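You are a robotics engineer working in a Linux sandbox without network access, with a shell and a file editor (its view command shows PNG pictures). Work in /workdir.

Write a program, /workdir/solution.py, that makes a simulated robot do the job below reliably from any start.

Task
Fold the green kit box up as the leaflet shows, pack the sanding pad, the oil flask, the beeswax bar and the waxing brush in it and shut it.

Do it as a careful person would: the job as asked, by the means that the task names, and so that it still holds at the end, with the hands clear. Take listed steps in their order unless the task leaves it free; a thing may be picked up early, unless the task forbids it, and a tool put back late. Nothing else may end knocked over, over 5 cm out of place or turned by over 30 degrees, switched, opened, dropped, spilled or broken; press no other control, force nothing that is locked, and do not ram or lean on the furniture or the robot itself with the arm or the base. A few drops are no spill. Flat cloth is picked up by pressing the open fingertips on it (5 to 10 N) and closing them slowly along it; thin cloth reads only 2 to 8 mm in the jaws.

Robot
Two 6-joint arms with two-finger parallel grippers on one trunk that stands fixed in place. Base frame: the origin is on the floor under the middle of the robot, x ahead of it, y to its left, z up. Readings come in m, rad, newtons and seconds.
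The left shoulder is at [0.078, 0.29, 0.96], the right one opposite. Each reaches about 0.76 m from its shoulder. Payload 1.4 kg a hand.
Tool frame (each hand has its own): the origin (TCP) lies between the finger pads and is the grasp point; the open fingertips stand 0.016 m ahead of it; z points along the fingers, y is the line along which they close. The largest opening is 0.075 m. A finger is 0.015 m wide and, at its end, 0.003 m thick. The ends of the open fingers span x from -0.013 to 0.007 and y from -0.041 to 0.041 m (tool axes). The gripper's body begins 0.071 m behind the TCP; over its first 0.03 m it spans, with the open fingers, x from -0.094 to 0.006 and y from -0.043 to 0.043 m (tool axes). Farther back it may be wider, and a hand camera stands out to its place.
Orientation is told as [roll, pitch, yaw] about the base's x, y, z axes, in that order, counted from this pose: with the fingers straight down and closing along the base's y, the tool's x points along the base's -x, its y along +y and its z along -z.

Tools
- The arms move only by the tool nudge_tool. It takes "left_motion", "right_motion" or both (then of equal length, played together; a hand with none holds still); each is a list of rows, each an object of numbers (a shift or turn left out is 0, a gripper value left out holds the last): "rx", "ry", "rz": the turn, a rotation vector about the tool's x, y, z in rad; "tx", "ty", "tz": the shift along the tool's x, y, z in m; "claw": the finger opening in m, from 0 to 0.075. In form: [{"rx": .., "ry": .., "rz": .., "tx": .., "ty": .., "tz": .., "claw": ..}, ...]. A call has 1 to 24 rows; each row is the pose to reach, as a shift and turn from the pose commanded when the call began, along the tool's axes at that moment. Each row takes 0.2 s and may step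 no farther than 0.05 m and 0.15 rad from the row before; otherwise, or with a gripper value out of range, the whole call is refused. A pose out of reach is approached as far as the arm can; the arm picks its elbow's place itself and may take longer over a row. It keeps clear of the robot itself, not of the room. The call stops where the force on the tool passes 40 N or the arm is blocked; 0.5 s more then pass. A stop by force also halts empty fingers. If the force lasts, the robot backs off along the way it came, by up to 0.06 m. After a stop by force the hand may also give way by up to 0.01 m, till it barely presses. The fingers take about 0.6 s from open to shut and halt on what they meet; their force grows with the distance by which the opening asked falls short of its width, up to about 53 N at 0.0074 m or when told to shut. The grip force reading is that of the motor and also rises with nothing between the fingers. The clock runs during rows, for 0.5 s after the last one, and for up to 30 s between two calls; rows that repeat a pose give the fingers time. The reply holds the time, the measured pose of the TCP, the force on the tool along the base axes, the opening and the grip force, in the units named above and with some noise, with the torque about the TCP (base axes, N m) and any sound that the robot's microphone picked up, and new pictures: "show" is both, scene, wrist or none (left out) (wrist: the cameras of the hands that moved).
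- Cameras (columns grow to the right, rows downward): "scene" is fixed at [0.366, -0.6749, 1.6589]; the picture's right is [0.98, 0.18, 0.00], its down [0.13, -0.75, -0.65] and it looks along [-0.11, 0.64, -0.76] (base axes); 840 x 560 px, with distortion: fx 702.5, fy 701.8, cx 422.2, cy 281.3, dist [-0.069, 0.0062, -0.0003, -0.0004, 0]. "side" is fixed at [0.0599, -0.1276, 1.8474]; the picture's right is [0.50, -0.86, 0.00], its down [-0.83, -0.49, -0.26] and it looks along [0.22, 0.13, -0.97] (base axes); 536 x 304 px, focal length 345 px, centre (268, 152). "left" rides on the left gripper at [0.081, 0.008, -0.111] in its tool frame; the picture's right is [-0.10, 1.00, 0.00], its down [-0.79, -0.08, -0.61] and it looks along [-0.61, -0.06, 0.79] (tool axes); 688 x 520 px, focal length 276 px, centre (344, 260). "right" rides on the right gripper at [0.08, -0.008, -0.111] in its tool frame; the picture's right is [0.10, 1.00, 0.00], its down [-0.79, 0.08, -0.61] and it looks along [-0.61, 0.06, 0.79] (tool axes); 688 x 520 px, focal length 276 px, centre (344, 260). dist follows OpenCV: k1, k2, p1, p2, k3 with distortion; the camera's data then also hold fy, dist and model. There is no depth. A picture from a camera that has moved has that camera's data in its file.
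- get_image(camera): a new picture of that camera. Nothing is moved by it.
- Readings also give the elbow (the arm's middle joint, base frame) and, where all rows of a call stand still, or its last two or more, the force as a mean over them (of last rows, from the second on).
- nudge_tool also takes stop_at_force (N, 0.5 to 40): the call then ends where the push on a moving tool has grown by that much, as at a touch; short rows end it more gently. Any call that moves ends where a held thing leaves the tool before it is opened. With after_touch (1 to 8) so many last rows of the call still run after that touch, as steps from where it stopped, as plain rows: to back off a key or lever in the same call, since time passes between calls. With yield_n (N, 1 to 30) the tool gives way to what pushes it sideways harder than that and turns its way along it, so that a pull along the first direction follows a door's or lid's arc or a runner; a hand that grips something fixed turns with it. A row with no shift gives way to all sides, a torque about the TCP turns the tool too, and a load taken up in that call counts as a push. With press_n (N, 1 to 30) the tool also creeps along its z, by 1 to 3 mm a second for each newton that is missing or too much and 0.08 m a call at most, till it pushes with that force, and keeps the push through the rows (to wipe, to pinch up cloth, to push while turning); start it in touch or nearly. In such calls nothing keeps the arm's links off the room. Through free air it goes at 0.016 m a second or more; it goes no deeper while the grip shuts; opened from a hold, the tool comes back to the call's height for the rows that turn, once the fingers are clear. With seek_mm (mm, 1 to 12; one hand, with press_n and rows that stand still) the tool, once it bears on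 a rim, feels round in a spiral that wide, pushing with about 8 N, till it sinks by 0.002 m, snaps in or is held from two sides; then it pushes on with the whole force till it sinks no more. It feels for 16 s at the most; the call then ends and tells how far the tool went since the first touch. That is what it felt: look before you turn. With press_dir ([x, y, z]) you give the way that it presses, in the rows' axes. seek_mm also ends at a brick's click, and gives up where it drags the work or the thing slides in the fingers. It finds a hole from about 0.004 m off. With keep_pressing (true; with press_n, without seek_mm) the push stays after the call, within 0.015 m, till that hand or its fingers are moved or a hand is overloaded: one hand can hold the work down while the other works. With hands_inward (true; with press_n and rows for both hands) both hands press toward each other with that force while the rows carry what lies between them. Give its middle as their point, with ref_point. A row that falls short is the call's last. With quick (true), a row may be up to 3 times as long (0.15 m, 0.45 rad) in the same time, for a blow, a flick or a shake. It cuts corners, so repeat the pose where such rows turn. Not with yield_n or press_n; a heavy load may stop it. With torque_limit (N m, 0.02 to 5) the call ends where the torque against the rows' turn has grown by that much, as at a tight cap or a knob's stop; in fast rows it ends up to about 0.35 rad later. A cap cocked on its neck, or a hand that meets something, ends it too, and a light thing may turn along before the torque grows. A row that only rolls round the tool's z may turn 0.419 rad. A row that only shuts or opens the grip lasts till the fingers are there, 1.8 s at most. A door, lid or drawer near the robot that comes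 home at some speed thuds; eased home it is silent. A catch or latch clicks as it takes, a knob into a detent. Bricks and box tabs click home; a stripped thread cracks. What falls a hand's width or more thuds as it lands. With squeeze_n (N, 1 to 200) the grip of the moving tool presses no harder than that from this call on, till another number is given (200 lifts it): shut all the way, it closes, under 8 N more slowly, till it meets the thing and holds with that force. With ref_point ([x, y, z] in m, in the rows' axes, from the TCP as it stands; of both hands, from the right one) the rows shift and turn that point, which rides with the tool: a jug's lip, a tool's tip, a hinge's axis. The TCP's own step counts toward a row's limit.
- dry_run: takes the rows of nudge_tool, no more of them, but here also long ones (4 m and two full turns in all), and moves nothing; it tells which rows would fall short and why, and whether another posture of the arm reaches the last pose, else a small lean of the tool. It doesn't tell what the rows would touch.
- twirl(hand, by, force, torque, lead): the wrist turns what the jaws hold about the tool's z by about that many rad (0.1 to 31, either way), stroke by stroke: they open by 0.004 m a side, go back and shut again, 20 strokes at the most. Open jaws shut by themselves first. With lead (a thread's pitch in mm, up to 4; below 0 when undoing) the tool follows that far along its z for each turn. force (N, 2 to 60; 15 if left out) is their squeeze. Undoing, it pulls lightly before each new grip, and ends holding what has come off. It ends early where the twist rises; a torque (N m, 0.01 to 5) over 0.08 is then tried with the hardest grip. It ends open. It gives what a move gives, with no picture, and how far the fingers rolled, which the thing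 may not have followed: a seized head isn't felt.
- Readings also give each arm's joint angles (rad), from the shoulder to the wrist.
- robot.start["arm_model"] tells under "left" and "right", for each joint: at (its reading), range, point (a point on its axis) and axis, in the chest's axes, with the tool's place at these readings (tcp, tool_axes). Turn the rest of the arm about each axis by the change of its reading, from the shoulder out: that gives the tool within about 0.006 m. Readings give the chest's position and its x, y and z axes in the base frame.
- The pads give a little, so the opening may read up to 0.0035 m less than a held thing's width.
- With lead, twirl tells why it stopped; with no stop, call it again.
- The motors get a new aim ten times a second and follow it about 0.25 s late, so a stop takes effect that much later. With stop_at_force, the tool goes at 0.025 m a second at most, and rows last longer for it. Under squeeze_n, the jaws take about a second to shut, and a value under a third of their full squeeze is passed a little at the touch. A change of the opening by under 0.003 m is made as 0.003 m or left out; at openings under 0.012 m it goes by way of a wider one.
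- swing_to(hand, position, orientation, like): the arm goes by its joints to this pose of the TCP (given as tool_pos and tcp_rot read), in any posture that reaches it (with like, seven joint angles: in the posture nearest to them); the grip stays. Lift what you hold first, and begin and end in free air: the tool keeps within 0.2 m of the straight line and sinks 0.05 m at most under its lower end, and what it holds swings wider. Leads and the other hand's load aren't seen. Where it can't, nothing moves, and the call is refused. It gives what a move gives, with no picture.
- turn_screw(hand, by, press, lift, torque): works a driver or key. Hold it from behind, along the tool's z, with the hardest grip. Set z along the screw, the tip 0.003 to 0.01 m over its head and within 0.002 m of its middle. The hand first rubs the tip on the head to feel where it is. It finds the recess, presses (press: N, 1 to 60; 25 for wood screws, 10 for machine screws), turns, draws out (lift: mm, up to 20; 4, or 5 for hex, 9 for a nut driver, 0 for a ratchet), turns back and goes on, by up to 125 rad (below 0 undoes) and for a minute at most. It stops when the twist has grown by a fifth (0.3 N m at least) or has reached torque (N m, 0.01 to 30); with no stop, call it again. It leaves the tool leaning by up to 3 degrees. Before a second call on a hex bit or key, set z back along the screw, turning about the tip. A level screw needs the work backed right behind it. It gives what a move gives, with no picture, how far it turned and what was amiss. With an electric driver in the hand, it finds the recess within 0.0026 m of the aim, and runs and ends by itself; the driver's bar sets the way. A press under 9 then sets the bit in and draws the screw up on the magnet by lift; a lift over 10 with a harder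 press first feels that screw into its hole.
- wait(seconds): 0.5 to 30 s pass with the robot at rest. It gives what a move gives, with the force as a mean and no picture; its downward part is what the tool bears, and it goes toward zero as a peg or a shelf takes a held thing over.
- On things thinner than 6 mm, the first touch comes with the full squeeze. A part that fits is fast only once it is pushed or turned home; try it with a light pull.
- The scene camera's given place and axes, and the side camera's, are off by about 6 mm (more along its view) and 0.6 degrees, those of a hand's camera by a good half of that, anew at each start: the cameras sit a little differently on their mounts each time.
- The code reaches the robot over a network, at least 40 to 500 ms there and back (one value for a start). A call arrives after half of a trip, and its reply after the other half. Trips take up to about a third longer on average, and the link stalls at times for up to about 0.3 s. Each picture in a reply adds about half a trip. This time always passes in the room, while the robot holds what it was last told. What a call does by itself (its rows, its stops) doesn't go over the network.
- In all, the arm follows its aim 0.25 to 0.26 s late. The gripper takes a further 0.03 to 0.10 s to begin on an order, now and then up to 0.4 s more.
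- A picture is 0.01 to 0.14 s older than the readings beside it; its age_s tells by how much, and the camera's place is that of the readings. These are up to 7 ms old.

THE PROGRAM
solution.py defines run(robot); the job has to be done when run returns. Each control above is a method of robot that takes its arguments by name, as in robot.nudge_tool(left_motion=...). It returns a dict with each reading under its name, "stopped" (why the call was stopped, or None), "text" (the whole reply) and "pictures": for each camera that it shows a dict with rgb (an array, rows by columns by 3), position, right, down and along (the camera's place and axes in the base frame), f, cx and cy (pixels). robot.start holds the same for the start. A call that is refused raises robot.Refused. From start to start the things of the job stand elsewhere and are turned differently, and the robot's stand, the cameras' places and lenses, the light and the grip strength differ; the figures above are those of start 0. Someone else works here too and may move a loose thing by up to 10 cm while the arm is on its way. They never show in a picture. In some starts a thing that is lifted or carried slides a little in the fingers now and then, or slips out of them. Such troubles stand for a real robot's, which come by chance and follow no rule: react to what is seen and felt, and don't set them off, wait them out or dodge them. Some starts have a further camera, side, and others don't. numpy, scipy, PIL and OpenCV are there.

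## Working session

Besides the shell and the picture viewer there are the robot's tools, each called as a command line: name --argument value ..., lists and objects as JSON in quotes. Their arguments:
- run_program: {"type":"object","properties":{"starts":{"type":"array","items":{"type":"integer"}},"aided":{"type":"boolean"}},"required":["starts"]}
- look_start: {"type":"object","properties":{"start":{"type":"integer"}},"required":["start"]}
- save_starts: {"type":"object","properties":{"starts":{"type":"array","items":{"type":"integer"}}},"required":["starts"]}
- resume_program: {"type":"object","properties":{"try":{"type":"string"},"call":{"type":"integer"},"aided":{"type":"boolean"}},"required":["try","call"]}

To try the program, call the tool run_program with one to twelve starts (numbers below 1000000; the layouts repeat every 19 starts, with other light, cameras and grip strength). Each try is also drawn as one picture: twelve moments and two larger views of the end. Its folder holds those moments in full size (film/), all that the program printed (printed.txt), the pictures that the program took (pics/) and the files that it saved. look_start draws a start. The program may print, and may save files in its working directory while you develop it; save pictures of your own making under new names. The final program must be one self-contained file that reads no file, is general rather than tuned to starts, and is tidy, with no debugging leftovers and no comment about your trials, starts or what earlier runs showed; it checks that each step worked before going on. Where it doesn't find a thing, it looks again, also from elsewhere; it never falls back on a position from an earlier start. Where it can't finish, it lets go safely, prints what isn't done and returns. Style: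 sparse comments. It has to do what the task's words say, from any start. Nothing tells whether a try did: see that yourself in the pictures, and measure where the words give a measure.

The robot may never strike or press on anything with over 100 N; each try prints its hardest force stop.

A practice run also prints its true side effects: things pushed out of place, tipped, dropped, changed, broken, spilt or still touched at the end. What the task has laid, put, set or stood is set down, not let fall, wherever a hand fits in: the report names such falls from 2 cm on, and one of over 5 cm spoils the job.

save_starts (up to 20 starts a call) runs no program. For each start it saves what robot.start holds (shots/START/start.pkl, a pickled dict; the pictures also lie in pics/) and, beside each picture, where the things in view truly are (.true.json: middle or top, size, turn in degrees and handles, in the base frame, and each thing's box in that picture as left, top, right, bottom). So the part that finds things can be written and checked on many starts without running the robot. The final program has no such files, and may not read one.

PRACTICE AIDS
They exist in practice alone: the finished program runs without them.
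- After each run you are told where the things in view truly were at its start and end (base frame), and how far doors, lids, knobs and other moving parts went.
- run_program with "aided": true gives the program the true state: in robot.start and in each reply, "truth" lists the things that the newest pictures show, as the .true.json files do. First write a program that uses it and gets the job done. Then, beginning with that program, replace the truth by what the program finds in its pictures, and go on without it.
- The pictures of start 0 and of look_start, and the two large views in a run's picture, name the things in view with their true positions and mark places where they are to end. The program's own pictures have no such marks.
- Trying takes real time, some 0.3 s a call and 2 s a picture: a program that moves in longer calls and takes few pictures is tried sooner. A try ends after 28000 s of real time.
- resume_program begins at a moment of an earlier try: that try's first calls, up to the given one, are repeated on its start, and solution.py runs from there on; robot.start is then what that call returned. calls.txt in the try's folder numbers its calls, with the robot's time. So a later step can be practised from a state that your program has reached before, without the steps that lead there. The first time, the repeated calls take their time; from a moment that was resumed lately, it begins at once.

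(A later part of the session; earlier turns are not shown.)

```bash
cd /workdir; cat src/fold.py
```

```text
# ---------------------------------------------------------------- folding
CREASE = 1.2  # N m that a metre of crease resists with


def resistance(name, angle, rest):
    """The moment of a crease that is bent on from where it rests."""
    return CREASE * PANELS[name].width * np.clip((angle - rest) / (12 + 0.9 * rest), 0, 1)


def hand_axes(F, tilt, lean, roll, skew=0):
    """Pointing at a panel that lies flat in F, tilted over its crease and leaning along it; at roll 0 the jaws close across it."""
    return F[:3, :3] @ turn(EY, -tilt) @ turn(EZ, skew) @ turn(EX, -lean) @ turn(EZ, roll) @ tool(-EZ, x=EY)


def finger_points(claw, side):
    sides = (1, -1) if side == 0 else (side,)
    return np.vstack([(EDGES + [0, claw / 2, 0]) * [1, s, 1] for s in sides])


def against(box, name, R, along, overlap, side=0, back=0.0, flank=True):
    """The pose in which a finger of the shut hand (side 0: both) touches a panel's outer face, its tip that far from the free edge,
    and the place on the panel where it touches. With flank, a panel that has not come upright yet is met by the finger's flank on its edge.
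    """
    F, panel = box.frames[name], PANELS[name]
    out, normal = F[:3, 0], F[:3, 2]
    edge = apply(F, (panel.length, along, -CARD / 2))
    if flank and normal[2] > 0:
        tip, away = edge - EZ * min(overlap, edge[2] - TABLE - 0.003), np.cross(F[:3, 1], EZ)
    else:
        tip, away = edge - overlap * out, -normal
    T = at_point(R, tip, (0.002, 0, TIP_Z))
    p = (apply(T, finger_points(0, side)) - edge) @ F[:3, :3]
    depth = p[:, 2] / -(away @ normal)
    reach = p[:, 0] + depth * (away @ out)
    on = (reach < 0.001) & (p[:, 1] + along > panel.low[1]) & (p[:, 1] + along < panel.high[1])
    first = np.argmax(np.where(on, depth, -1 - reach))
    return shifted(T, away * (back + depth[first])), (panel.length + reach[first], along + p[first, 1])


def pushing(box, name, T, load):
    """A step that pushes a panel on, slanting toward its crease while it lies low so that its edge stays on the finger."""
    F = box.frames[name]
    return Step(T, 0.0, box=box, normal=F[:3, 2], load=load, slant=F[:3, 2] - F[:3, 0] * np.interp(F[2, 2], (0.2, 0.9), (0.1, 1.0)))


def hold_steps(box, option, force=20.0):
    name, spot, heading, lean, roll = option
    R = turn(EZ, heading) @ turn(EY, lean) @ turn(EZ, roll) @ DOWN
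    own = (0.007 if R[2, 0] < 0 else -0.003, 0, TIP_Z)
    return [Step(at_point(R, apply(box.frames[name], (*spot, 0)) + EZ * CARD / 2, own), 0.0, -force * EZ, own)]


def hold_options(hand, box, holds):
    options = []
    for rank, (name, spot) in enumerate(holds):
        way = BASES[hand] - apply(box.frames[name], (*spot, 0))
        home = deg(np.arctan2(way[1], way[0]))
        options += [(0.4 * rank + (swing / 60) ** 2 + ((lean - 38) / 16) ** 2 + (roll % 180 != 0) * 0.3, (name, spot, round(home + swing), lean, roll))
                    for swing, lean, roll in product(range(-80, 81, 20), (15, 28, 38, 46), range(0, 360, 45))]
    return options


def approach(rig, hand, pose_of, claw):
    """Travels to a pose close to the work, looks from there, and makes up for what that shows."""
    rig.travel(hand, pose_of(), claw)
    rig.sight.loosen(0.002)
    if not rig.look(hand) and not rig.look('scene', 'side'):
        raise Setback('the box is not where it was')
    rig.follow(hand, [Step(pose_of())], limit=3)


def take_hold(rig, hand, hold):
    def step(tipped=False):
        rig.sight.tipped = tipped
        return hold_steps(rig.box, hold)[0]

    approach(rig, hand, lambda: shifted(step().T, 0.012 * EZ), 0.0)
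    above, last = step().T, step(hold[0] == 'lid')
    down = [Step(T) for T in line(shifted(above, 0.006 * EZ), last.T, 0.007)]
    rig.ease(hand, down + [Step(last.T, 0.0, last.push * part, last.point) for part in (0.2, 0.5, 0.8, 1, 1)])
    rig.holder, rig.holding, rig.held = hand, last, hold[:2]


def let_go(rig):
    hand, step, tipped = rig.holder, rig.holding, rig.sight.tipped
    rig.holder, rig.sight.tipped = None, False
    if hand:
        rig.send({hand: [Step(step.T, 0.0, step.push * part, step.point) for part in (0.6, 0.3, 0)]})
        rig.withdraw(hand, 0.03 + 0.025 * tipped)


def swept_card(boxes):
    """Points on the edges of the panels that move from box to box, as spheres that may be passed more closely than an arm."""
    pts = [np.zeros((0, 3))]
    for a, b in zip(boxes, boxes[1:]):
        change = {name: b.angles[name] - angle for name, angle in a.angles.items()}
        moving = [any(abs(change[link]) > 3 for link in lineage(name)) for name in NAMES]
        for t in np.linspace(0, 1, int(sum(map(abs, change.values())) / 8) + 2):
            frames = list(a.folded({name: a.angles[name] + t * by for name, by in change.items()}).frames.values())
            pts += [apply(frames[i], EDGE_AT[EDGE_PANEL == i][::2]) for i in np.flatnonzero(moving)]
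    pts = np.vstack(pts)
    return np.c_[pts, np.full(len(pts), -0.005)]


def assign(rig, what, options, steps_of, holds):
    """Chooses which hand does a job and how, and has the other one hold the box down. Each new try varies the choice."""
    rig.sight.tipped = holds[0][0] == 'lid'
    box, plans = rig.box, []
    options = [(dislike + rig.tries * rig.dice.random(), option) for dislike, option in options]
    if rig.holder and rig.held in holds:
        hand = other(rig.holder)
        option, cost = rig.choose(hand, options, steps_of, rig.spheres(rig.holder))
        if option is not None and gaps_between(rig.spheres(rig.holder), swept_card([step.box for step in steps_of(option)])).min() > 0.012:
            plans.append((cost - 3, hand, option, None))
    for hand in HANDS:
        option, cost = rig.choose(hand, options, steps_of, None, min([HOPELESS] + [plan[0] for plan in plans]))
        if option is None:
            continue
        helper, card = other(hand), swept_card([step.box for step in steps_of(option)])
        busy = np.vstack([rig.swept(hand, steps_of(option)), card])
        hold, _ = rig.choose(helper, hold_options(helper, box, holds), lambda o: hold_steps(box, o), busy, 400)
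        if hold is None:
            continue
        steps = hold_steps(box, hold)
        option, cost = rig.choose(hand, options, steps_of, rig.swept(helper, steps))
        if option is not None:
            plans.append((cost + rig.cost(helper, steps, card) + 0.4 * holds.index(hold[:2]), hand, option, hold))
    if not plans:
        raise Trouble(f'no way to {what}')
    cost, hand, option, hold = min(plans, key=lambda plan: plan[0])
    if hold:
        rig.sight.tipped = bool(rig.holder) and rig.held[0] == 'lid'
        let_go(rig)
        if gaps_between(rig.spheres(hand), rig.swept(other(hand), hold_steps(box, hold))).min() < 0.08:
            rig.travel(hand, home_pose(hand))
        take_hold(rig, other(hand), hold)
    rig.planned(hand, what, (option, hold), cost, lambda _: steps_of(option))
    return hand, option


def peel(rig, names, places, holds, down=14.0, squeeze=8.0, inward=6.0):
    """Lifts a low panel's edge: one fingertip rests on the card inside the crease, the other pinches the edge up."""
    length = sum(PANELS[name].length for name in names)
    rest = sum(rig.box.angles[name] for name in names)

    def grip(option, angle, inside=min(0.016, 0.069 - length), pin=None):
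        along, lean, roll, skew, _ = option
        H = rig.box.crease(names[0])
        span = np.array([inside + length * np.cos(rad(angle)) + 0.005 * (angle == 0), length * np.sin(rad(angle))])
        R = hand_axes(H, deg(np.arctan2(span[1], span[0])) - 3, lean, roll, skew)
        width = min(OPEN, np.linalg.norm(span) / np.cos(rad(skew)))
        own = np.array([0.007 if R[2, 0] < -0.02 else -0.003, np.sign(-R[:, 1] @ H[:3, 0]) * width / 2, TIP_Z])
        pin = apply(H, (-inside, along, CARD / 2)) if pin is None else pin
        point = own * [1, np.interp(angle, (0, 6), (0.3, 1)), 1] + R[2] * span[1]
        push = -down * EZ - inward * H[:3, 0] * np.interp(angle, (0, 50), (1, 0.8))
        return Step(at_point(R, pin, own), width, push, point, rig.box.folded({name: (rest + angle) / len(names) for name in names})), own

    options = [(i * 0.2 + (lean / 25) ** 2 + (skew / 7) ** 2 + ((50 - top) / 12) ** 2, (along, lean, roll, skew, top))
               for (i, along), lean, roll, skew, top in product(enumerate(places), (0, 15, -15, 28, -28, 38, -38), (0, 180), (0, 10, -10, 18, -18), (50, 43, 36, 29))]
    hand, option = assign(rig, 'lift the ' + names[-1], options, lambda o: [grip(o, angle)[0] for angle in (0, o[-1])], holds)
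    arm, top = rig.arms[hand], option[-1]
    approach(rig, hand, lambda: shifted(grip(option, 0)[0].T, (0.012 + length * np.sin(rad(rest))) * EZ), grip(option, 0)[0].claw)
    start, own = grip(option, 0)
    rig.follow(hand, [Step(shifted(start.T, z * EZ)) for z in (0.005, 0.003)], limit=3)
    rig.send({hand: [Step(start.T, None, -part * down * EZ, start.point) for part in (0.15, 0.4, 0.7, 1)] + [start]}, rest=1)
    rig.trace(hand, start)
    rig.send({hand: [Step(start.T, 0.0, start.push, start.point)]}, squeeze_n=squeeze)
    rig.trace(hand, start)
    pin = apply(arm.pose, own * [1, arm.width / start.claw, 1])
    pin[2] = TABLE + CARD
    inside = max(0.0, arm.width * np.cos(rad(option[3])) - length + 0.002)
    for angles in np.array_split(np.linspace(0, top, top // 3)[1:], 2):
        steps = [grip(option, angle, inside, pin)[0] for angle in angles]
        rig.send({hand: [Step(step.T, None, step.push, step.point) for step in steps]})
        rig.trace(hand, steps[-1])
        if arm.width < length - 0.012:
            break
    last = steps[-1]
    rig.send({hand: [Step(last.T, OPEN, -0.6 * down * EZ, own)] * 2}, squeeze_n=200)
    rig.ease(hand, [Step(last.T, None, -0.3 * down * EZ, own), Step(last.T), Step(shifted(last.T, 0.015 * EZ))])
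    rig.sight.expect({names[-1]: kept_angle(rest + angles[-1] - 4)}, 6)


def overhang(R, F):
    """How far the shut fingers' flank that faces the crease hangs over."""
    p = finger_points(0, 0) @ R.T
    low, high = p[p[:, 2] < p[:, 2].min() + 0.005], p[p[:, 2] < p[:, 2].min() + 0.025]
    return deg(np.arctan2((low @ F[:3, 0]).min() - (high @ F[:3, 0]).min(), 0.02))


def fold_over(rig, name, top, places, holds):
    """Pushes a raised panel over with the shut fingers, then lets it spring back to what it keeps."""
    panel = PANELS[name]
    rig.sight.tipped = holds[0][0] == 'lid'
    H, rest = rig.box.crease(name), rig.box.angles[name]
    deep = 0.38 * panel.length
    first = min(deep, panel.length * np.sin(rad(rest)) - 0.003)

    def push(option, angle, back=0.0):
        along, tilt, lean, roll = option
        now = rig.box.folded({name: angle})
        overlap = np.interp(angle, (55, 90), (first, deep))
        T, (out, _) = against(now, name, hand_axes(H, tilt, lean, roll), along, overlap, back=back)
        return pushing(now, name, T, resistance(name, angle, rest) / max(out, panel.length - overlap))

    hang = {pose: overhang(hand_axes(H, *pose), H) for pose in product((-25, -15, -5, 5, 15, 25), (0, 15, -15, 30, -30, 42, -42), range(0, 360, 45))}
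    options = [(i * 0.2 + (max(0, h + 5) / 12) ** 2 + (pose[0] / 30) ** 2 + (pose[1] / 30) ** 2 + (pose[2] % 90 != 0) * 0.3, (along, *pose))
               for i, along in enumerate(places) for pose, h in hang.items() if h < 45]
    hand, option = assign(rig, 'fold the ' + name, options, lambda o: [push(o, rest, 0.008), push(o, 80), push(o, top)], holds)
    approach(rig, hand, lambda: shifted(push(option, rest, 0.008).T, 0.008 * EZ), 0.0)
    rig.follow(hand, [Step(push(option, rest, 0.006).T)] * 2, limit=3)
    angles = np.linspace(rest, top, int((top - rest) / 9) + 2)
    rig.follow(hand, [push(option, angle, -0.002 * (angle < 45)) for angle in angles] + [push(option, top)])
    kept = kept_angle(top)
    rig.ease(hand, [push(option, angle) for angle in np.linspace(top, kept - 10, 12)] + [push(option, kept - 10, 0.006)], rows=8)
    rig.sight.expect({name: kept}, 6)
    rig.withdraw(hand)


def fold_ear(rig, name, holds, top=157):
    """One finger sweeps the ear in, the other backs the side wall, and the jaws close the fold."""
    rest, upward = rig.box.angles[name], np.sign(rig.box.crease(name)[2, 1])

    def touch(option, angle, back=0.0):
        tilts, lean, side = option
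        wall = rig.box.frames[PANELS[name].parent]
        tilt = rad(np.interp(angle, (20, 110), tilts))
        R = tool(-wall[:3, 0] * np.cos(tilt) - wall[:3, 2] * np.sin(tilt), y=side * wall[:3, 2]) @ turn(EY, lean)
        overlap = np.interp(angle, (80, 150), (0.016, 0.026))
        return against(rig.box.folded({name: angle}), name, R, -0.009 * upward, overlap, side, back, flank=False)

    def push(option, angle, back=0.0):
        T, side, wall = touch(option, angle, back)[0], option[2], rig.box.frames[PANELS[name].parent]
        behind = (apply(T, finger_points(0, -side)[::4]) - wall[:3, 3]) @ wall[:3, :3]
        claw = np.clip(behind[behind[:, 0] < 0.053, 2].max() + CARD / 2 + np.interp(angle, (90, 130), (0.006, 0)), 0, OPEN) if angle > 15 else 0.0
        return Step(T @ frame(p=(0, -side * claw / 2, 0)), claw, box=rig.box.folded({name: angle}))

    def tipping(option, angle):
        """A touch high up and near the crease would tip the side wall instead of turning the ear."""
        out, along = touch(option, angle)[1]
        return (0.027 + upward * along) / max(out, 0.005) * np.cos(rad(angle))

    options = [((first / 25) ** 2 + (last / 8) ** 2 + (lean / 25) ** 2 + sum((tipping(option, angle) / 0.9) ** 4 for angle in (25, 50)), option)
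               for first, last, lean, side in product((-10, 0, 15, 30), (0, 8, 16), (0, 12, -12, 24, -24, 34, -34), (1, -1))
               for option in [((first, last), lean, side)]]
    hand, option = assign(rig, 'fold the ' + name, options, lambda o: [push(o, rest, 0.012), push(o, 50), push(o, 100), push(o, top)], holds)
    approach(rig, hand, lambda: push(option, rest, 0.012).T, 0.0)
    angles = np.linspace(rest, top, int((top - rest) / 15) + 2)
    rig.follow(hand, [push(option, angle) for angle in angles] + [push(option, top)], limit=6)
    kept = kept_angle(top)
    rig.ease(hand, [push(option, angle) for angle in np.linspace(top, kept - 8, 10)])
    rig.sight.expect({name: kept}, 6)
    rig.sight.doubt([PANELS[name].parent], 3)
    rig.withdraw(hand, 0.05)


FRONT = ('front wall', 'wall top', 'inner wall')
LOCKED = {'front wall': 90, 'wall top': 85, 'inner wall': 95, 'left side': 89, 'right side': 89, 'left front ear': 90, 'right front ear': 90}
HEEL = np.array([-0.085, 0, -0.071])


def astride(rig, option, height, claw, down=0.0):
    """The jaws round the end of the double wall, the hand leaning so far that its heel lies on the wall's top."""
    lean, roll = option
    H, box = rig.box.crease('front wall'), rig.box.folded(LOCKED)
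    ahead = hand_axes(H, 0, 0, roll)[:, 0]
    T = at_point(tool(-EZ, x=ahead) @ turn(EY, lean), apply(H, (-0.004, 0, height)) + 0.066 * ahead)
    return Step(T, claw, -down * EZ - 2 * H[:3, 0], HEEL, box.folded(dict.fromkeys(FRONT, 0)))


def roll_front(rig, holds):
    """Pushes the front wall up by its inner wall, and rolls that over the ears."""
    box = rig.box
    H = box.crease('front wall')
    rest = sum(box.angles[name] for name in FRONT)
    first = min(0.012, apply(box.frames['inner wall'], (0.052, 0, -CARD / 2))[2] - TABLE - 0.003)
    # how far the three creases are bent in all, and of that the front wall and the wall top
    path = np.array([(rest, box.angles['front wall'], box.angles['wall top'])]
                    + [row for row in ((72, 14, 12), (144, 82, 14), (160, 88, 21), (200, 90, 44), (270, 90, 90)) if row[0] > rest + 10])

    def state(total):
        wall, top = (np.interp(total, path[:, 0], path[:, i]) for i in (1, 2))
        return rig.box.folded({'front wall': wall, 'wall top': top, 'inner wall': total - wall - top})

    def push(option, total, back=0.0):
        along, tilt, lean, roll, steep, _ = option
        now = state(total)
        R = hand_axes(H, np.interp(total, (50, 135, 185, 225, 270), (tilt, -steep, -steep, -8, 8)), lean, roll)
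        side = np.sign(-R[:, 1] @ H[:3, 0])
        T, _ = against(now, 'inner wall', R, along, np.interp(total, (55, 90), (first, 0.012)), side, back, flank=total < 90)
        claw = np.interp(total, (100, 135), (0, 0.058))
        if total > 140:
            claw = min(0.058, trailing_gap(now, T, side) + np.interp(total, (175, 200), (0.005, 0)))
        force = -now.frames['front wall'][:3, 0] * np.interp(total - max(0, rest - 20), (rest, 45, 200, 270), (0, 5.5, 5.5, 1)) * (back <= 0)
        return Step(T @ frame(p=(0, -side * claw / 2, 0)), claw, force, (0, side * claw / 2, TIP_Z), now)

    def trailing_gap(now, T, side):
        F = now.frames['front wall']
        p = (apply(T, finger_points(0, -side)) - F[:3, 3]) @ F[:3, :3]
        way = -side * T[:3, 1] @ F[:3, :3]
        gap = (p[:, 2] + CARD / 2) / -way[2]
        reach = p[:, 0] + gap * way[0]
        return max(0.0, gap[reach < max(0.0545, reach.min() + 0.001)].max())

    def steps_of(option):
        rolling = [push(option, rest, 0.008)] + [push(option, total) for total in (100, 139, 180, 220, 266) if total > rest]
        return rolling + [astride(rig, (option[-1], option[3]), 0.01, 0.012, 20)]

    options = [((along / 0.02) ** 2 + ((tilt + 15) / 12) ** 2 + (lean / 18) ** 2 + ((28 - steep) / 8) ** 2 + (22 - heel) / 2, (along, tilt, lean, roll, steep, heel))
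               for along, tilt, lean, roll, steep, heel in product((0, 0.015, -0.015), (-15, -5, 5, 15), (0, 12, -12, 24, -24), (0, 180), (28, 20), (22, 19))]
    hand, option = assign(rig, 'fold the front wall', options, steps_of, holds)
    approach(rig, hand, lambda: shifted(push(option, rest, 0.008).T, 0.008 * EZ), push(option, rest).claw)
    rig.follow(hand, [Step(push(option, rest, 0.006).T)] * 2, limit=3)
    totals = np.linspace(270, rest, int((270 - rest) / 9) + 2)[::-1]
    rig.follow(hand, [push(option, total, -0.002 * (total < 45)) for total in totals], limit=6)
    rig.send({hand: [Step(push(option, 270).T, 0.0)]}, rest=4, squeeze_n=40)
    rig.trace(hand, push(option, 270))
    rig.mark('rolled')
    seat_tabs(rig, hand, (option[-1], option[3]))


def seat_tabs(rig, hand, option):
    """Presses the wall's top down with the heel of the hand while the jaws pinch the tabs into their slots."""
    arm = rig.arms[hand]

    def pressing(claw, down, rise=0.0):
        return astride(rig, option, apply(inv(rig.box.crease('front wall')), tip_of(arm.pose))[2] + rise, claw, down)

    arm.bias, rig.sounds = np.zeros(6), []
    rig.send({hand: [Step(T, 0.022) for T in line(arm.pose, astride(rig, option, 0.02, 0).T, 0.01, 0.06)]}, rest=1, squeeze_n=200)
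    rig.follow(hand, [astride(rig, option, 0.018, 0.016), astride(rig, option, 0.016, 0.012)], limit=4)
    for downs in ((5, 10, 15, 19, 22, 25), (18, 25), (18, 25)):
        for down in downs:
            rig.send({hand: [pressing(0.012, down)]}, rest=1)
            rig.trace(hand, pressing(0.012, down))
        rig.send({hand: [pressing(0.0, 24)]}, rest=2)
        rig.trace(hand, pressing(0.0, 24))
        rig.send({hand: [pressing(0.016, 24)]}, rest=2)
        rig.trace(hand, pressing(0.016, 24))
        if 'click' in rig.sounds:
            break
    rig.ease(hand, [pressing(0.03, down) for down in (24, 16, 8, 0)] + [pressing(0.03, 0, 0.01)])
    rig.sight.expect(LOCKED, 1)
    rig.travel(hand, home_pose(hand))


def raise_back(rig, holds):
    """Takes the flap loosely between the jaws, stands the back wall up by it, and lays the lid back again."""
    rest = rig.box.angles['flap']

    def held(option, angle):
        along, first, last, end, flip = option
        now = rig.box.folded({'back wall': angle, 'lid': np.interp(angle, (0, 20), (0, 4)), 'flap': np.interp(angle, (0, 30, 90), (max(rest, 36), 25, end))})
        F = now.frames['flap']
        R = tool(F[:3, :3] @ turn(EZ, np.interp(angle, (20, 85), (first, last))) @ -EX, y=flip * F[:3, 2])
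        return Step(at_point(R, apply(F, (0.024, along, 0)), (0.002, 0, TIP_Z)), 0.006, box=now)

    def under(option, back):
        R, H = held(option, 0).T[:3, :3], rig.box.crease('flap')
        edge = PANELS['flap'].length * np.cos(rad(rest))
        return Step(at_point(R, apply(H, (edge - 0.014 + back, option[0], 0.003)), (0.002, -np.sign(R[2, 1]) * 0.012, TIP_Z)), 0.024, box=rig.box)

    options = [((first / 30) ** 2 + ((last - first) / 50) ** 2 + (along / 0.06) ** 2 + ((15 - end) / 30) ** 2, (along, first, last, end, flip))
               for along, first, last, end, flip in product((0, 0.03, -0.03, 0.05, -0.05), (0, 15, -15, 30, -30, 45, -45), range(-60, 61, 15), (15, 0, -15), (1, -1))]
    hand, option = assign(rig, 'raise the back wall', options, lambda o: [under(o, 0.025), under(o, 0)] + [held(o, angle) for angle in (10, 45, 70, 90)], holds)
    approach(rig, hand, lambda: shifted(under(option, 0.025).T, 0.01 * EZ), 0.024)
    rig.follow(hand, [under(option, back) for back in (0.022, 0.012, 0.0, 0.0)], limit=3)
    rig.send({hand: [Step(shifted(under(option, 0).T, 0.008 * EZ), 0.012), held(option, 3)]}, rest=1)
    rig.trace(hand, held(option, 3))
    for start, end in ((3, 60), (60, 94), (94, 20), (20, 0)):
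        rig.send({hand: [held(option, angle) for angle in np.linspace(start, end, abs(end - start) // 5 + 2)[1:]]})
        rig.trace(hand, held(option, end))
    rig.ease(hand, [held(option, angle) for angle in np.linspace(0, 20, 6)])
    rig.send({hand: [Step(held(option, 20).T @ frame(p=-back * EZ), 0.03) for back in (0, 0, 0.015, 0.03, 0.045)]})
    rig.sight.expect({'back wall': 18, 'lid': 0, 'flap': 18}, 4)
```

```bash
cd /workdir; ls runs | tail -20; ls runs/040_start9 | head -40; cat sum.sh tr.sh lg.sh sheet.py; cat tmp/cov.sh tmp/ed.py; ls tmp | head -100
```

```text
024_start15
025_start15
026_start15
027_start15
028_start15
029_start15
030_start15
031_start15
032_start15
033_start15
034_start15
035_start15
036_start15
037_start15
038_start15
039_start15
040_start12
040_start14
040_start3
040_start9
calls.txt
ck_backears_478.txt
ck_cal_26.txt
ck_frontears_296.txt
ck_peeled_326.txt
ck_rolled_407.txt
ck_sides_181.txt
ck_tray_425.txt
film
film.png
log.pkl
log.txt
pics
printed.txt
record.pkl
solution.py
#!/bin/bash
# overview of a run without the traces
for d in /workdir/runs/$1*; do echo "== $(basename $d)"; grep -v "^   [0-9]\|holder\|STOP call\|^  [0-9]* look" $d/log.txt | sed -E 's/fw=(89|9.) wt=8. iw=9. //g; s/[lr]s=(89|9.) //g; s/[lr]fe=(89|90) //g; s/[lr]be=8[6-9] //g; s/ \| 0\.[0-9]+ 0\.[0-9]+ -?[0-9]+//; s/pose \[[^]]*\] -?[0-9.]+//; s/\(.(base|lid|wall top)., /(/; s/ reach 0\.[0-9]//; s/ \{\}//; s/; the commanded.*//; s/, /,/g' | cut -c1-${2:-140} | awk '/^=>/{printf " %s", $0; next} {printf "\n%s", $0}' ; echo; done
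#!/bin/bash
# tr.sh RUN from to : the traces of some calls
awk -v a=$2 -v b=$3 '{n=$1+0; if($1=="=>")n=$2; if(n>0)c=n; if(c>=a&&c<=b)print}' /workdir/runs/$1/log.txt | sed -E 's/fw=(89|9.) wt=8. iw=9. //g; s/[lr]be=(8[6-9]|90) //g; s/ \| 0\.[0-9]+ 0\.[0-9]+ -?[0-9]+//; s/ +/ /g; s/\[ /[/g' | cut -c1-${4:-150}
#!/bin/bash
cat /workdir/runs/$1*/log.txt | sed -E 's/fw=(89|9.) wt=8. iw=9. //g; s/[lr]s=(89|90) //g; s/[lr]fe=(89|90) //g; s/[lr]be=8[6-9] //g' | cut -c1-${2:-220}
import sys,glob,cv2,numpy as np
# usage: sheet.py run pattern cols scale [x0 y0 x1 y1] [from to]
run,pat,cols,sc=sys.argv[1],sys.argv[2],int(sys.argv[3]),float(sys.argv[4])
run=sorted(glob.glob(f'/workdir/runs/{run}*'))[0]
fs=[]
for p in pat.split(','): fs+=sorted(glob.glob(f'{run}/{p}.png'))
a=list(map(int,sys.argv[5:]))
if len(a) in (2,6): fs=fs[a[-2]:a[-1]]
ims=[]
for f in fs:
    im=cv2.imread(f)
    if len(a)>=4: im=im[a[1]:a[3],a[0]:a[2]]
    im=cv2.resize(im,None,fx=sc,fy=sc,interpolation=cv2.INTER_AREA if sc<1 else cv2.INTER_CUBIC)
    im=(255*(im/255.)**0.8).astype('u1')
    cv2.putText(im,f.split('/')[-1][:-4],(3,14),0,0.5,(0,255,255),1)
    ims.append(im)
H=max(i.shape[0] for i in ims);W=max(i.shape[1] for i in ims)
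ims=[cv2.copyMakeBorder(i,0,H-i.shape[0],0,W-i.shape[1],0) for i in ims]
while len(ims)%cols: ims.append(np.zeros_like(ims[0]))
cv2.imwrite('/workdir/tmp/a.png',np.vstack([np.hstack(ims[k:k+cols]) for k in range(0,len(ims),cols)]))
print(len(fs))
#!/bin/bash
cd /workdir/tmp; export OMP_NUM_THREADS=1 OPENBLAS_NUM_THREADS=1; r=$1; shift
echo ${@:-0 1 2 3 4 5 6 7 8 9 10 11 12 13 14 15 16 17 18} | xargs -n1 -P2 python3 cover.py $r 2>&1 | sort -n -s
def sub(f,a,b,n=1):
    f='/workdir/'+f; s=open(f).read(); assert a in s,(f,a); open(f,'w').write(s.replace(a,b) if n==0 else s.replace(a,b,n))
def cut(f,a,b,new):
    f='/workdir/'+f; s=open(f).read(); i=s.index(a); j=s.index(b,i) if b else len(s); open(f,'w').write(s[:i]+new+s[j:])
a.png
astr.py
avg.py
blk.py
cal.pkl
cal.py
ck_dragged_16.txt
ck_dragged_9.txt
ck_held_106.txt
ck_held_72.txt
ck_near_101.txt
ck_near_129.txt
ck_near_183.txt
ck_tried_51.txt
ck_tried_58.txt
cov.sh
cov_0.txt
cov_0_back.pkl
cov_0_backears.pkl
cov_0_folded.pkl
cov_0_frontears.pkl
cov_0_half.pkl
cov_0_peeled.pkl
cov_0_pressed.pkl
cov_0_ready.pkl
cov_0_rolled.pkl
cov_0_shut.pkl
cov_0_sides.pkl
cov_0_tray.pkl
cov_0_wings.pkl
cov_1.txt
cov_10.txt
cov_10_back.pkl
cov_10_backears.pkl
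cov_10_folded.pkl
cov_10_frontears.pkl
cov_10_half.pkl
cov_10_peeled.pkl
cov_10_pressed.pkl
cov_10_ready.pkl
cov_10_rolled.pkl
cov_10_shut.pkl
cov_10_sides.pkl
cov_10_tray.pkl
cov_10_wings.pkl
cov_11.txt
cov_11_back.pkl
cov_11_backears.pkl
cov_11_frontears.pkl
cov_11_peeled.pkl
cov_11_rolled.pkl
cov_11_sides.pkl
cov_11_tray.pkl
cov_12.txt
cov_12_back.pkl
cov_12_backears.pkl
cov_12_folded.pkl
cov_12_frontears.pkl
cov_12_half.pkl
cov_12_peeled.pkl
cov_12_pressed.pkl
cov_12_ready.pkl
cov_12_rolled.pkl
cov_12_shut.pkl
cov_12_sides.pkl
cov_12_tray.pkl
cov_12_wings.pkl
cov_13.txt
cov_13_backears.pkl
cov_13_frontears.pkl
cov_13_peeled.pkl
cov_13_rolled.pkl
cov_13_sides.pkl
cov_13_tray.pkl
cov_14.txt
cov_14_back.pkl
cov_14_backears.pkl
cov_14_folded.pkl
cov_14_frontears.pkl
cov_14_half.pkl
cov_14_peeled.pkl
cov_14_pressed.pkl
cov_14_ready.pkl
cov_14_rolled.pkl
cov_14_shut.pkl
cov_14_sides.pkl
cov_14_tray.pkl
cov_14_wings.pkl
cov_15.txt
cov_15_back.pkl
cov_15_backears.pkl
cov_15_folded.pkl
cov_15_frontears.pkl
cov_15_half.pkl
cov_15_peeled.pkl
cov_15_pressed.pkl
cov_15_ready.pkl
cov_15_rolled.pkl
cov_15_shut.pkl
cov_15_sides.pkl
```

View /workdir/start0/pics/000_scene.png

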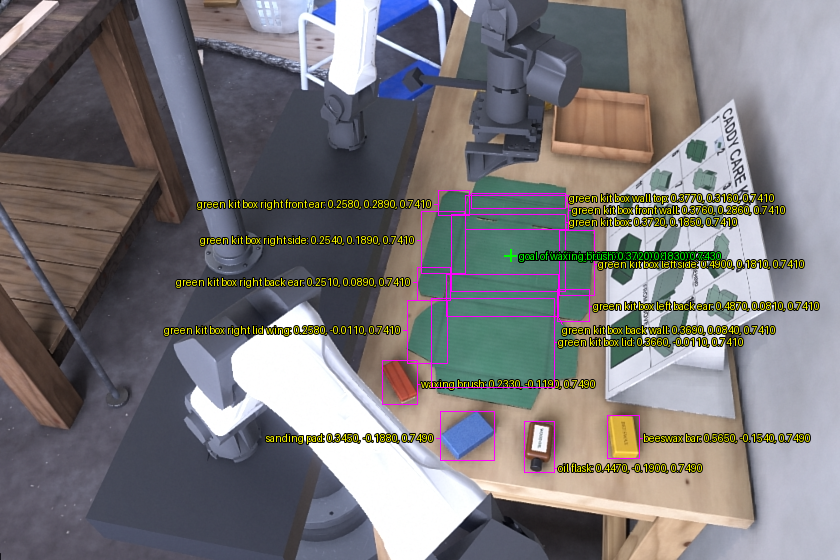

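```bash
cd /workdir; ./sum.sh 040_start9 170; ./sum.sh 040_start3 170
```

```text
== 040_start9

MARK cal 26 t 59.3 
l lift the left side ((0.055,0,0,0,50),((0,-0.05),-118,46,90)) cost 2.1 => 45 ls=6 || margin 34   
l lift the left side ((0,15,0,0,43),None) cost -2.2 => 60 ls=18 || margin 31   
l fold the left side ((0.03,-5,30,0),None) cost -0.5 => 89 ls=77 || margin 22   
l lift the right side ((-0.03,-15,180,0,50),None) cost -2.2 => 103 ls=77 || margin 52   
l lift the right side ((-0.03,-15,180,0,50),None) cost -2.1 => 117 ls=77 || margin 53   
l lift the right side ((-0.055,-15,180,0,43),None) cost -1.4 => 132 ls=77 rs=5 || margin 55   
l lift the right side ((0,-28,180,0,50),None) cost -1.2 => 147 ls=77 rs=21 || margin 44   
r fold the right side ((0.03,-5,15,0),((0,0.05),89,38,270)) cost 12.8 => 181 ls=66 lfe=-2 rs=78 || margin 14  ls:73/66 
MARK sides 181 t 328.9 ls=66 lfe=-2 rs=78
l fold the right front ear (((15,0),-34,1),((0,-0.03),-116,38,180)) cost 4.2
SETBACK the left hand did not go where it was told
  SWING left None
  SWING right None => 215 ls=65 rs=78 rfe=3 || margin 0  ls:71/65 rfe:-6/3 BADEST
l fold the right front ear (((15,0),-34,1),((0,-0.03),-116,38,180)) cost 4.7
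SETBACK the left hand did not go where it was told
  SWING left None
  SWING right None => 246 ls=65 rs=78 rfe=7 || margin 0  ls:70/65 rfe:117/7 BADEST
l fold the right front ear (((15,8),34,-1),((0,-0.03),-117,38,180)) cost 3.8 => 274 ls=65 rs=74 rfe=87 || margin 5  ls:69/65 
l fold the left front ear (((15,8),12,1),None) cost -0.5 => 296 ls=70 lfe=88 rs=74 rfe=87 || margin 7   
MARK frontears 296 t 513.7 ls=70 lfe=88 rs=74 rfe=87
l lift the inner wall ((0,28,0,0,36),None) cost -0.4 {'box': -2,'arm': 0} => 311 iw=8 ls=70 lfe=88 rs=74 rfe=87 || margin 24   
l lift the inner wall ((-0.012,28,0,0,36),None) cost 0.2 {'arm': -2} => 326 iw=11 ls=70 lfe=88 rs=74 rfe=86 || margin 16   
MARK peeled 326 t 570.3 iw=11 ls=70 lfe=88 rs=74 rfe=86
l fold the front wall ((0,-15,-12,0,28,22),None) cost -1.4 {'box': -6,'arm': 0}
SETBACK the left hand did not go where it was told
  SWING left None
  SWING right None => 371 fw=55 iw=39 ls=75 lfe=88 rs=76 rfe=87 || margin 1  fw:60/55 ls:70/75 
l fold the front wall ((0,-15,0,0,28,22),((0,-0.03),-117,38,90)) cost 1.9 {'box': -6}
  STOPPED stopped in row 1 (left hand): the held thing left the tool
MARK rolled 407 t 690.4 fw=91 wt=57 iw=122 bw=2 ls=88 rs=88 tilt 2
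  STOPPED stopped in row 1 (left hand): the held thing left the tool
  SOUND ['heard: click,click'] => 425 || margin 0  wt:85/89 iw:55/91 BADEST
MARK tray 425 t 714.3
r fold the right back ear (((-10,0),-34,-1),((0,0.03),147,28,180)) cost 3.0 {'arm': -6} => 455 || margin 2   
r fold the left back ear (((15,0),24,-1),None) cost -0.6 => 478 || margin 4   
MARK backears 478 t 807.8
r lift the flap ((0,0,180,0,50),None) cost -3.0 => 493 fl=17 || margin 5   
r raise the back wall ((0,0,-30,0,1),None) cost -2.2 => 511 fl=15 || margin 31   
r raise the back wall ((-0.03,0,-30,0,1),None) cost -1.9 => 529 fl=14 || margin 28   
r raise the back wall ((-0.03,-15,-30,0,1),None) cost -1.9 => 547 fl=14 || margin 57   
r raise the back wall ((0,-15,-30,0,1),None) cost -1.7 => 565 fl=14 || margin 60   
r raise the back wall ((0,-15,-45,0,1),None) cost -1.6 => 583 fl=14 || margin 61   
TROUBLE could not raise the back wall
END 583 987.5 fl=14
== 040_start3

MARK cal 26 t 51.8 
l lift the left side ((0.03,15,180,10,43),((0,-0.03),-155,38,225)) cost 4.5
  STOPPED stopped in row 6 (left hand): the arm was blocked (hand on something outside)
SETBACK stopped in row 6 (left hand): the arm was blocked (hand on something outside)
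  SWING left None
  SWING right None => 51 ls=8 || margin 67   
l lift the left side ((0.03,15,180,10,36),((0,-0.03),-155,38,225)) cost 5.4
  STOPPED stopped in row 5 (left hand): the arm was blocked (hand on something outside)
SETBACK stopped in row 5 (left hand): the arm was blocked (hand on something outside)
  SWING left None
  SWING right None => 76 ls=15 || margin 50   
r fold the left side ((-0.055,15,-42,90),((0,-0.03),108,38,180)) cost 7.3 => 109 ls=78 || margin 34   
r lift the right side ((0.03,28,0,0,50),((0,0.03),115,38,225)) cost 2.2 {'arm': -4} => 130 ls=78 rs=17 || margin 55   
r fold the right side ((0,-15,15,0),((0,0.03),75,46,225)) cost 1.6
SETBACK the right hand fell short of a pose
  SWING right None
  SWING left None => 174 ls=78 rs=77 || margin 18   
MARK sides 174 t 301.7 ls=78 rs=77
l fold the right front ear (((-10,0),12,-1),((0,-0.03),-115,38,180)) cost 0.7 => 200 ls=78 rs=74 rfe=88 || margin 7   
l fold the left front ear (((30,8),12,1),None) cost 0.8 => 222 ls=75 lfe=84 rs=74 rfe=88 || margin 7   
MARK frontears 222 t 364.1 ls=75 lfe=84 rs=74 rfe=88
l lift the inner wall ((0.012,15,0,0,36),None) cost -0.7 {'box': -4} => 237 wt=2 iw=4 ls=75 lfe=84 rs=74 rfe=88 || margin 36   
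l lift the inner wall ((0.012,15,0,0,36),None) cost -0.7 {'box': -4} => 252 wt=4 iw=6 ls=75 lfe=84 rs=74 rfe=88 || margin 34  wt:0/4 iw:10/6 
MARK peeled 252 t 412.4 wt=4 iw=6 ls=75 lfe=84 rs=74 rfe=88
l fold the front wall ((0,-15,0,0,28,22),None) cost -1.8 {'box': -6,'arm': -4}
SETBACK the left hand did not go where it was told
  SWING left None
  SWING right None => 290 fw=31 wt=30 iw=11 ls=75 lfe=84 rs=74 rfe=88 || margin 11  fw:45/31 wt:1/30 iw:16/11 BADEST
l fold the front wall ((0,-15,12,0,28,22),((0,-0.03),-95,38,135)) cost 2.0 {'box': -6,'arm': -3}
SETBACK the left hand did not go where it was told
  SWING left None
  SWING right None => 334 fw=53 wt=33 iw=38 ls=78 lfe=84 rs=77 rfe=88 || margin 10  fw:59/53 wt:1/33 iw:56/38 BADEST
l fold the front wall ((-0.015,-15,0,0,28,22),((0,-0.03),-135,28,135)) cost 2.0 {'box': -6}
MARK rolled 361 t 554.0 wt=88 iw=74 rs=77 rfe=88 => 386 fw=12 wt=105 iw=67 ls=65 lfe=91 rs=34 || margin 0  fw:0/12 wt:85/105 iw:55/67 ls:89/65 rs:89/34 BADEST
TROUBLE could not fold the front wall
END 386 582.2 fw=12 wt=105 iw=67 ls=65 lfe=91 rs=34
```

```bash
cd /workdir; ./sum.sh 040_start12 170; ./sum.sh 040_start14 170
```

```text
== 040_start12

MARK cal 26 t 50.0 
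l lift the left side ((0.03,0,0,0,43),((0,-0.05),-151,46,270)) cost 3.7
  STOPPED stopped in row 6 (left hand): the arm was blocked
SETBACK stopped in row 6 (left hand): the arm was blocked
  SWING left None
  SWING right None => 54 ls=14 || margin 50   
l fold the left side ((-0.03,5,0,180),((0,-0.03),-149,38,270)) cost 3.4 => 88 ls=78 || margin 46   
r lift the right side ((0.03,28,0,0,50),((0,0.03),120,38,225)) cost 2.4 {'arm': -3} => 111 ls=78 rs=15 || margin 47   
r fold the right side ((0.03,-5,15,0),((0,0.03),100,38,225)) cost 2.3 => 147 ls=78 rs=75 || margin 27   
MARK sides 147 t 235.7 ls=78 rs=75
l fold the right front ear (((0,0),24,-1),((0,-0.03),-130,28,180)) cost 1.0 => 176 ls=78 rs=73 rfe=86 || margin 2   
l fold the left front ear (((15,0),12,1),None) cost -1.4 => 198 ls=76 lfe=85 rs=73 rfe=86 || margin 6   
MARK frontears 198 t 295.2 ls=76 lfe=85 rs=73 rfe=86
l lift the inner wall ((0.012,15,0,0,29),None) cost 0.6 {'box': -2} => 213 ls=76 lfe=85 rs=73 rfe=86 || margin 19   
l lift the inner wall ((0.012,15,0,0,29),None) cost 0.7 {'box': -2,'arm': -1} => 228 ls=76 lfe=85 rs=73 rfe=86 || margin 19   
l lift the inner wall ((0,15,0,0,50),((0,-0.05),-111,38,135)) cost 1.6 {'box': -3} => 249 wt=3 iw=2 ls=78 lfe=85 rs=73 rfe=86 || margin 39  iw:6/2 
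l lift the inner wall ((0,15,0,0,50),None) cost -0.9 {'box': -3} => 264 wt=5 iw=9 ls=78 lfe=85 rs=73 rfe=86 || margin 38  wt:-0/5 iw:15/9 
MARK peeled 264 t 389.3 wt=5 iw=9 ls=78 lfe=85 rs=73 rfe=86
l fold the front wall ((0,-15,0,0,28,22),None) cost -1.8 {'box': -6}
SETBACK the left hand did not go where it was told
  SWING left None
  SWING right None => 311 fw=62 wt=37 iw=15 ls=62 lfe=93 rs=61 rfe=92 || margin 0  fw:90/62 wt:85/37 iw:112/15 ls:77/62 lfe:84/93 rs:73/61 rfe:86/92 BADEST
l fold the front wall ((0,-15,0,0,28,22),((0,-0.03),-130,28,135)) cost 1.3 {'box': -6}
SETBACK the left hand did not go where it was told
  SWING left None
  SWING right None => 352 fw=63 wt=37 iw=15 ls=76 lfe=93 rs=76 rfe=92 || margin 6  wt:44/37 lfe:84/93 rfe:86/92 BADEST
l fold the front wall ((0,-15,0,0,28,22),((0,-0.03),-130,28,135)) cost 1.7 {'box': -6}
MARK rolled 381 t 529.2 fw=90 wt=60 iw=120 bw=2 ls=88 rs=88 tilt 2
  STOPPED stopped in row 2 (right hand): the force on the tool passed its limit at 40 N (the readings are from after the stop)
SETBACK stopped in row 2 (right hand): the force on the tool passed its limit at 40 N (the readings are from after the stop)
  SWING left None
  SWING right None => 394 fw=63 wt=27 iw=66 ls=78 lfe=88 rs=76 rfe=88 || margin 1  wt:45/27 iw:35/66 lfe:84/88 BADEST
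TROUBLE could not fold the front wall
END 394 543.0 fw=63 wt=27 iw=66 ls=78 lfe=88 rs=76 rfe=88
== 040_start14

MARK cal 27 t 63.5 
r lift the left side ((-0.055,-38,180,-10,43),((0,0.03),137,38,225)) cost 9.4
  STOPPED stopped in row 1 (right hand): the arm was blocked (hand on something outside)
SETBACK stopped in row 1 (right hand): the arm was blocked (hand on something outside)
  SWING left None
  SWING right None => 50  || margin 67   
l lift the left side ((0,0,0,0,36),((0,0.03),-163,38,270)) cost 2.6 => 71 ls=12 || margin 29   
l fold the left side ((0.03,-5,0,180),None) cost -1.7 => 101 ls=77 || margin 52   
r lift the right side ((0.055,15,0,0,43),((0,0.05),120,38,225)) cost 2.5 => 124 ls=77 rs=12 || margin 59   
r fold the right side ((0.055,5,15,0),None) cost 0.8
SETBACK the right hand fell short of a pose
  SWING right None
  SWING left None => 137 ls=77 rs=12 || margin 20   
r fold the right side ((0.055,5,0,0),((0,0.05),100,38,225)) cost 5.2 {'stand': -6,'arm': -2} => 171 ls=77 rs=77 || margin 32   
MARK sides 171 t 328.2 ls=77 rs=77
l fold the right front ear (((30,8),12,-1),((0,-0.03),-127,28,180)) cost 3.2 => 200 ls=77 rs=74 rfe=86 || margin 9   
l fold the left front ear (((0,0),24,1),None) cost -2.0 => 222 ls=75 lfe=87 rs=74 rfe=86 || margin 0   
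MARK frontears 222 t 405.5 ls=75 lfe=87 rs=74 rfe=86
l lift the inner wall ((0.012,15,0,0,29),None) cost 0.8 {'box': -2,'arm': -3} => 237 ls=75 lfe=87 rs=74 rfe=86 || margin 19   
l lift the inner wall ((0.012,15,0,0,29),None) cost 1.5 {'box': -2,'arm': -4} => 252 ls=75 lfe=87 rs=74 rfe=86 || margin 21   
l lift the inner wall ((0.012,15,0,0,29),None) cost 1.2 {'box': -2,'arm': -4} => 267 ls=75 lfe=87 rs=74 rfe=86 || margin 18   
l lift the inner wall ((0.012,15,0,0,50),((0,-0.03),-107,38,90)) cost 1.6 => 288 wt=2 iw=10 ls=75 lfe=86 rs=74 rfe=86 || margin 33   
MARK peeled 288 t 521.9 wt=2 iw=10 ls=75 lfe=86 rs=74 rfe=86
l fold the front wall ((0,-15,0,0,28,22),None) cost -1.8 {'box': -6}
MARK rolled 324 t 574.0 fw=90 wt=19 iw=118 ls=84 rs=85
SETBACK the left hand did not go where it was told
  SWING left None
  SWING right None => 337 fw=53 wt=10 iw=67 ls=77 lfe=87 rs=78 rfe=86 || margin 6  fw:60/53 wt:0/10 iw:55/67 BADEST
l fold the front wall ((0.015,-15,0,0,28,22),((0,-0.03),-127,28,135)) cost 1.8 {'box': -6}
SETBACK the left hand did not go where it was told
  SWING left None
  SWING right None => 372 fw=58 wt=10 iw=67 ls=73 lfe=87 rs=73 rfe=86 || margin 1  wt:-0/10 iw:75/67 BADEST
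l fold the front wall ((0,-15,0,0,28,22),((0,-0.03),-128,28,135)) cost 1.7 {'box': -6}
SETBACK the left hand did not go where it was told
  SWING left None
  SWING right None => 409 fw=58 iw=66 ls=77 lfe=87 rs=78 rfe=86 || margin 7  iw:54/66 BADEST
TROUBLE could not fold the front wall
END 409 697.8 fw=58 iw=66 ls=77 lfe=87 rs=78 rfe=86
```

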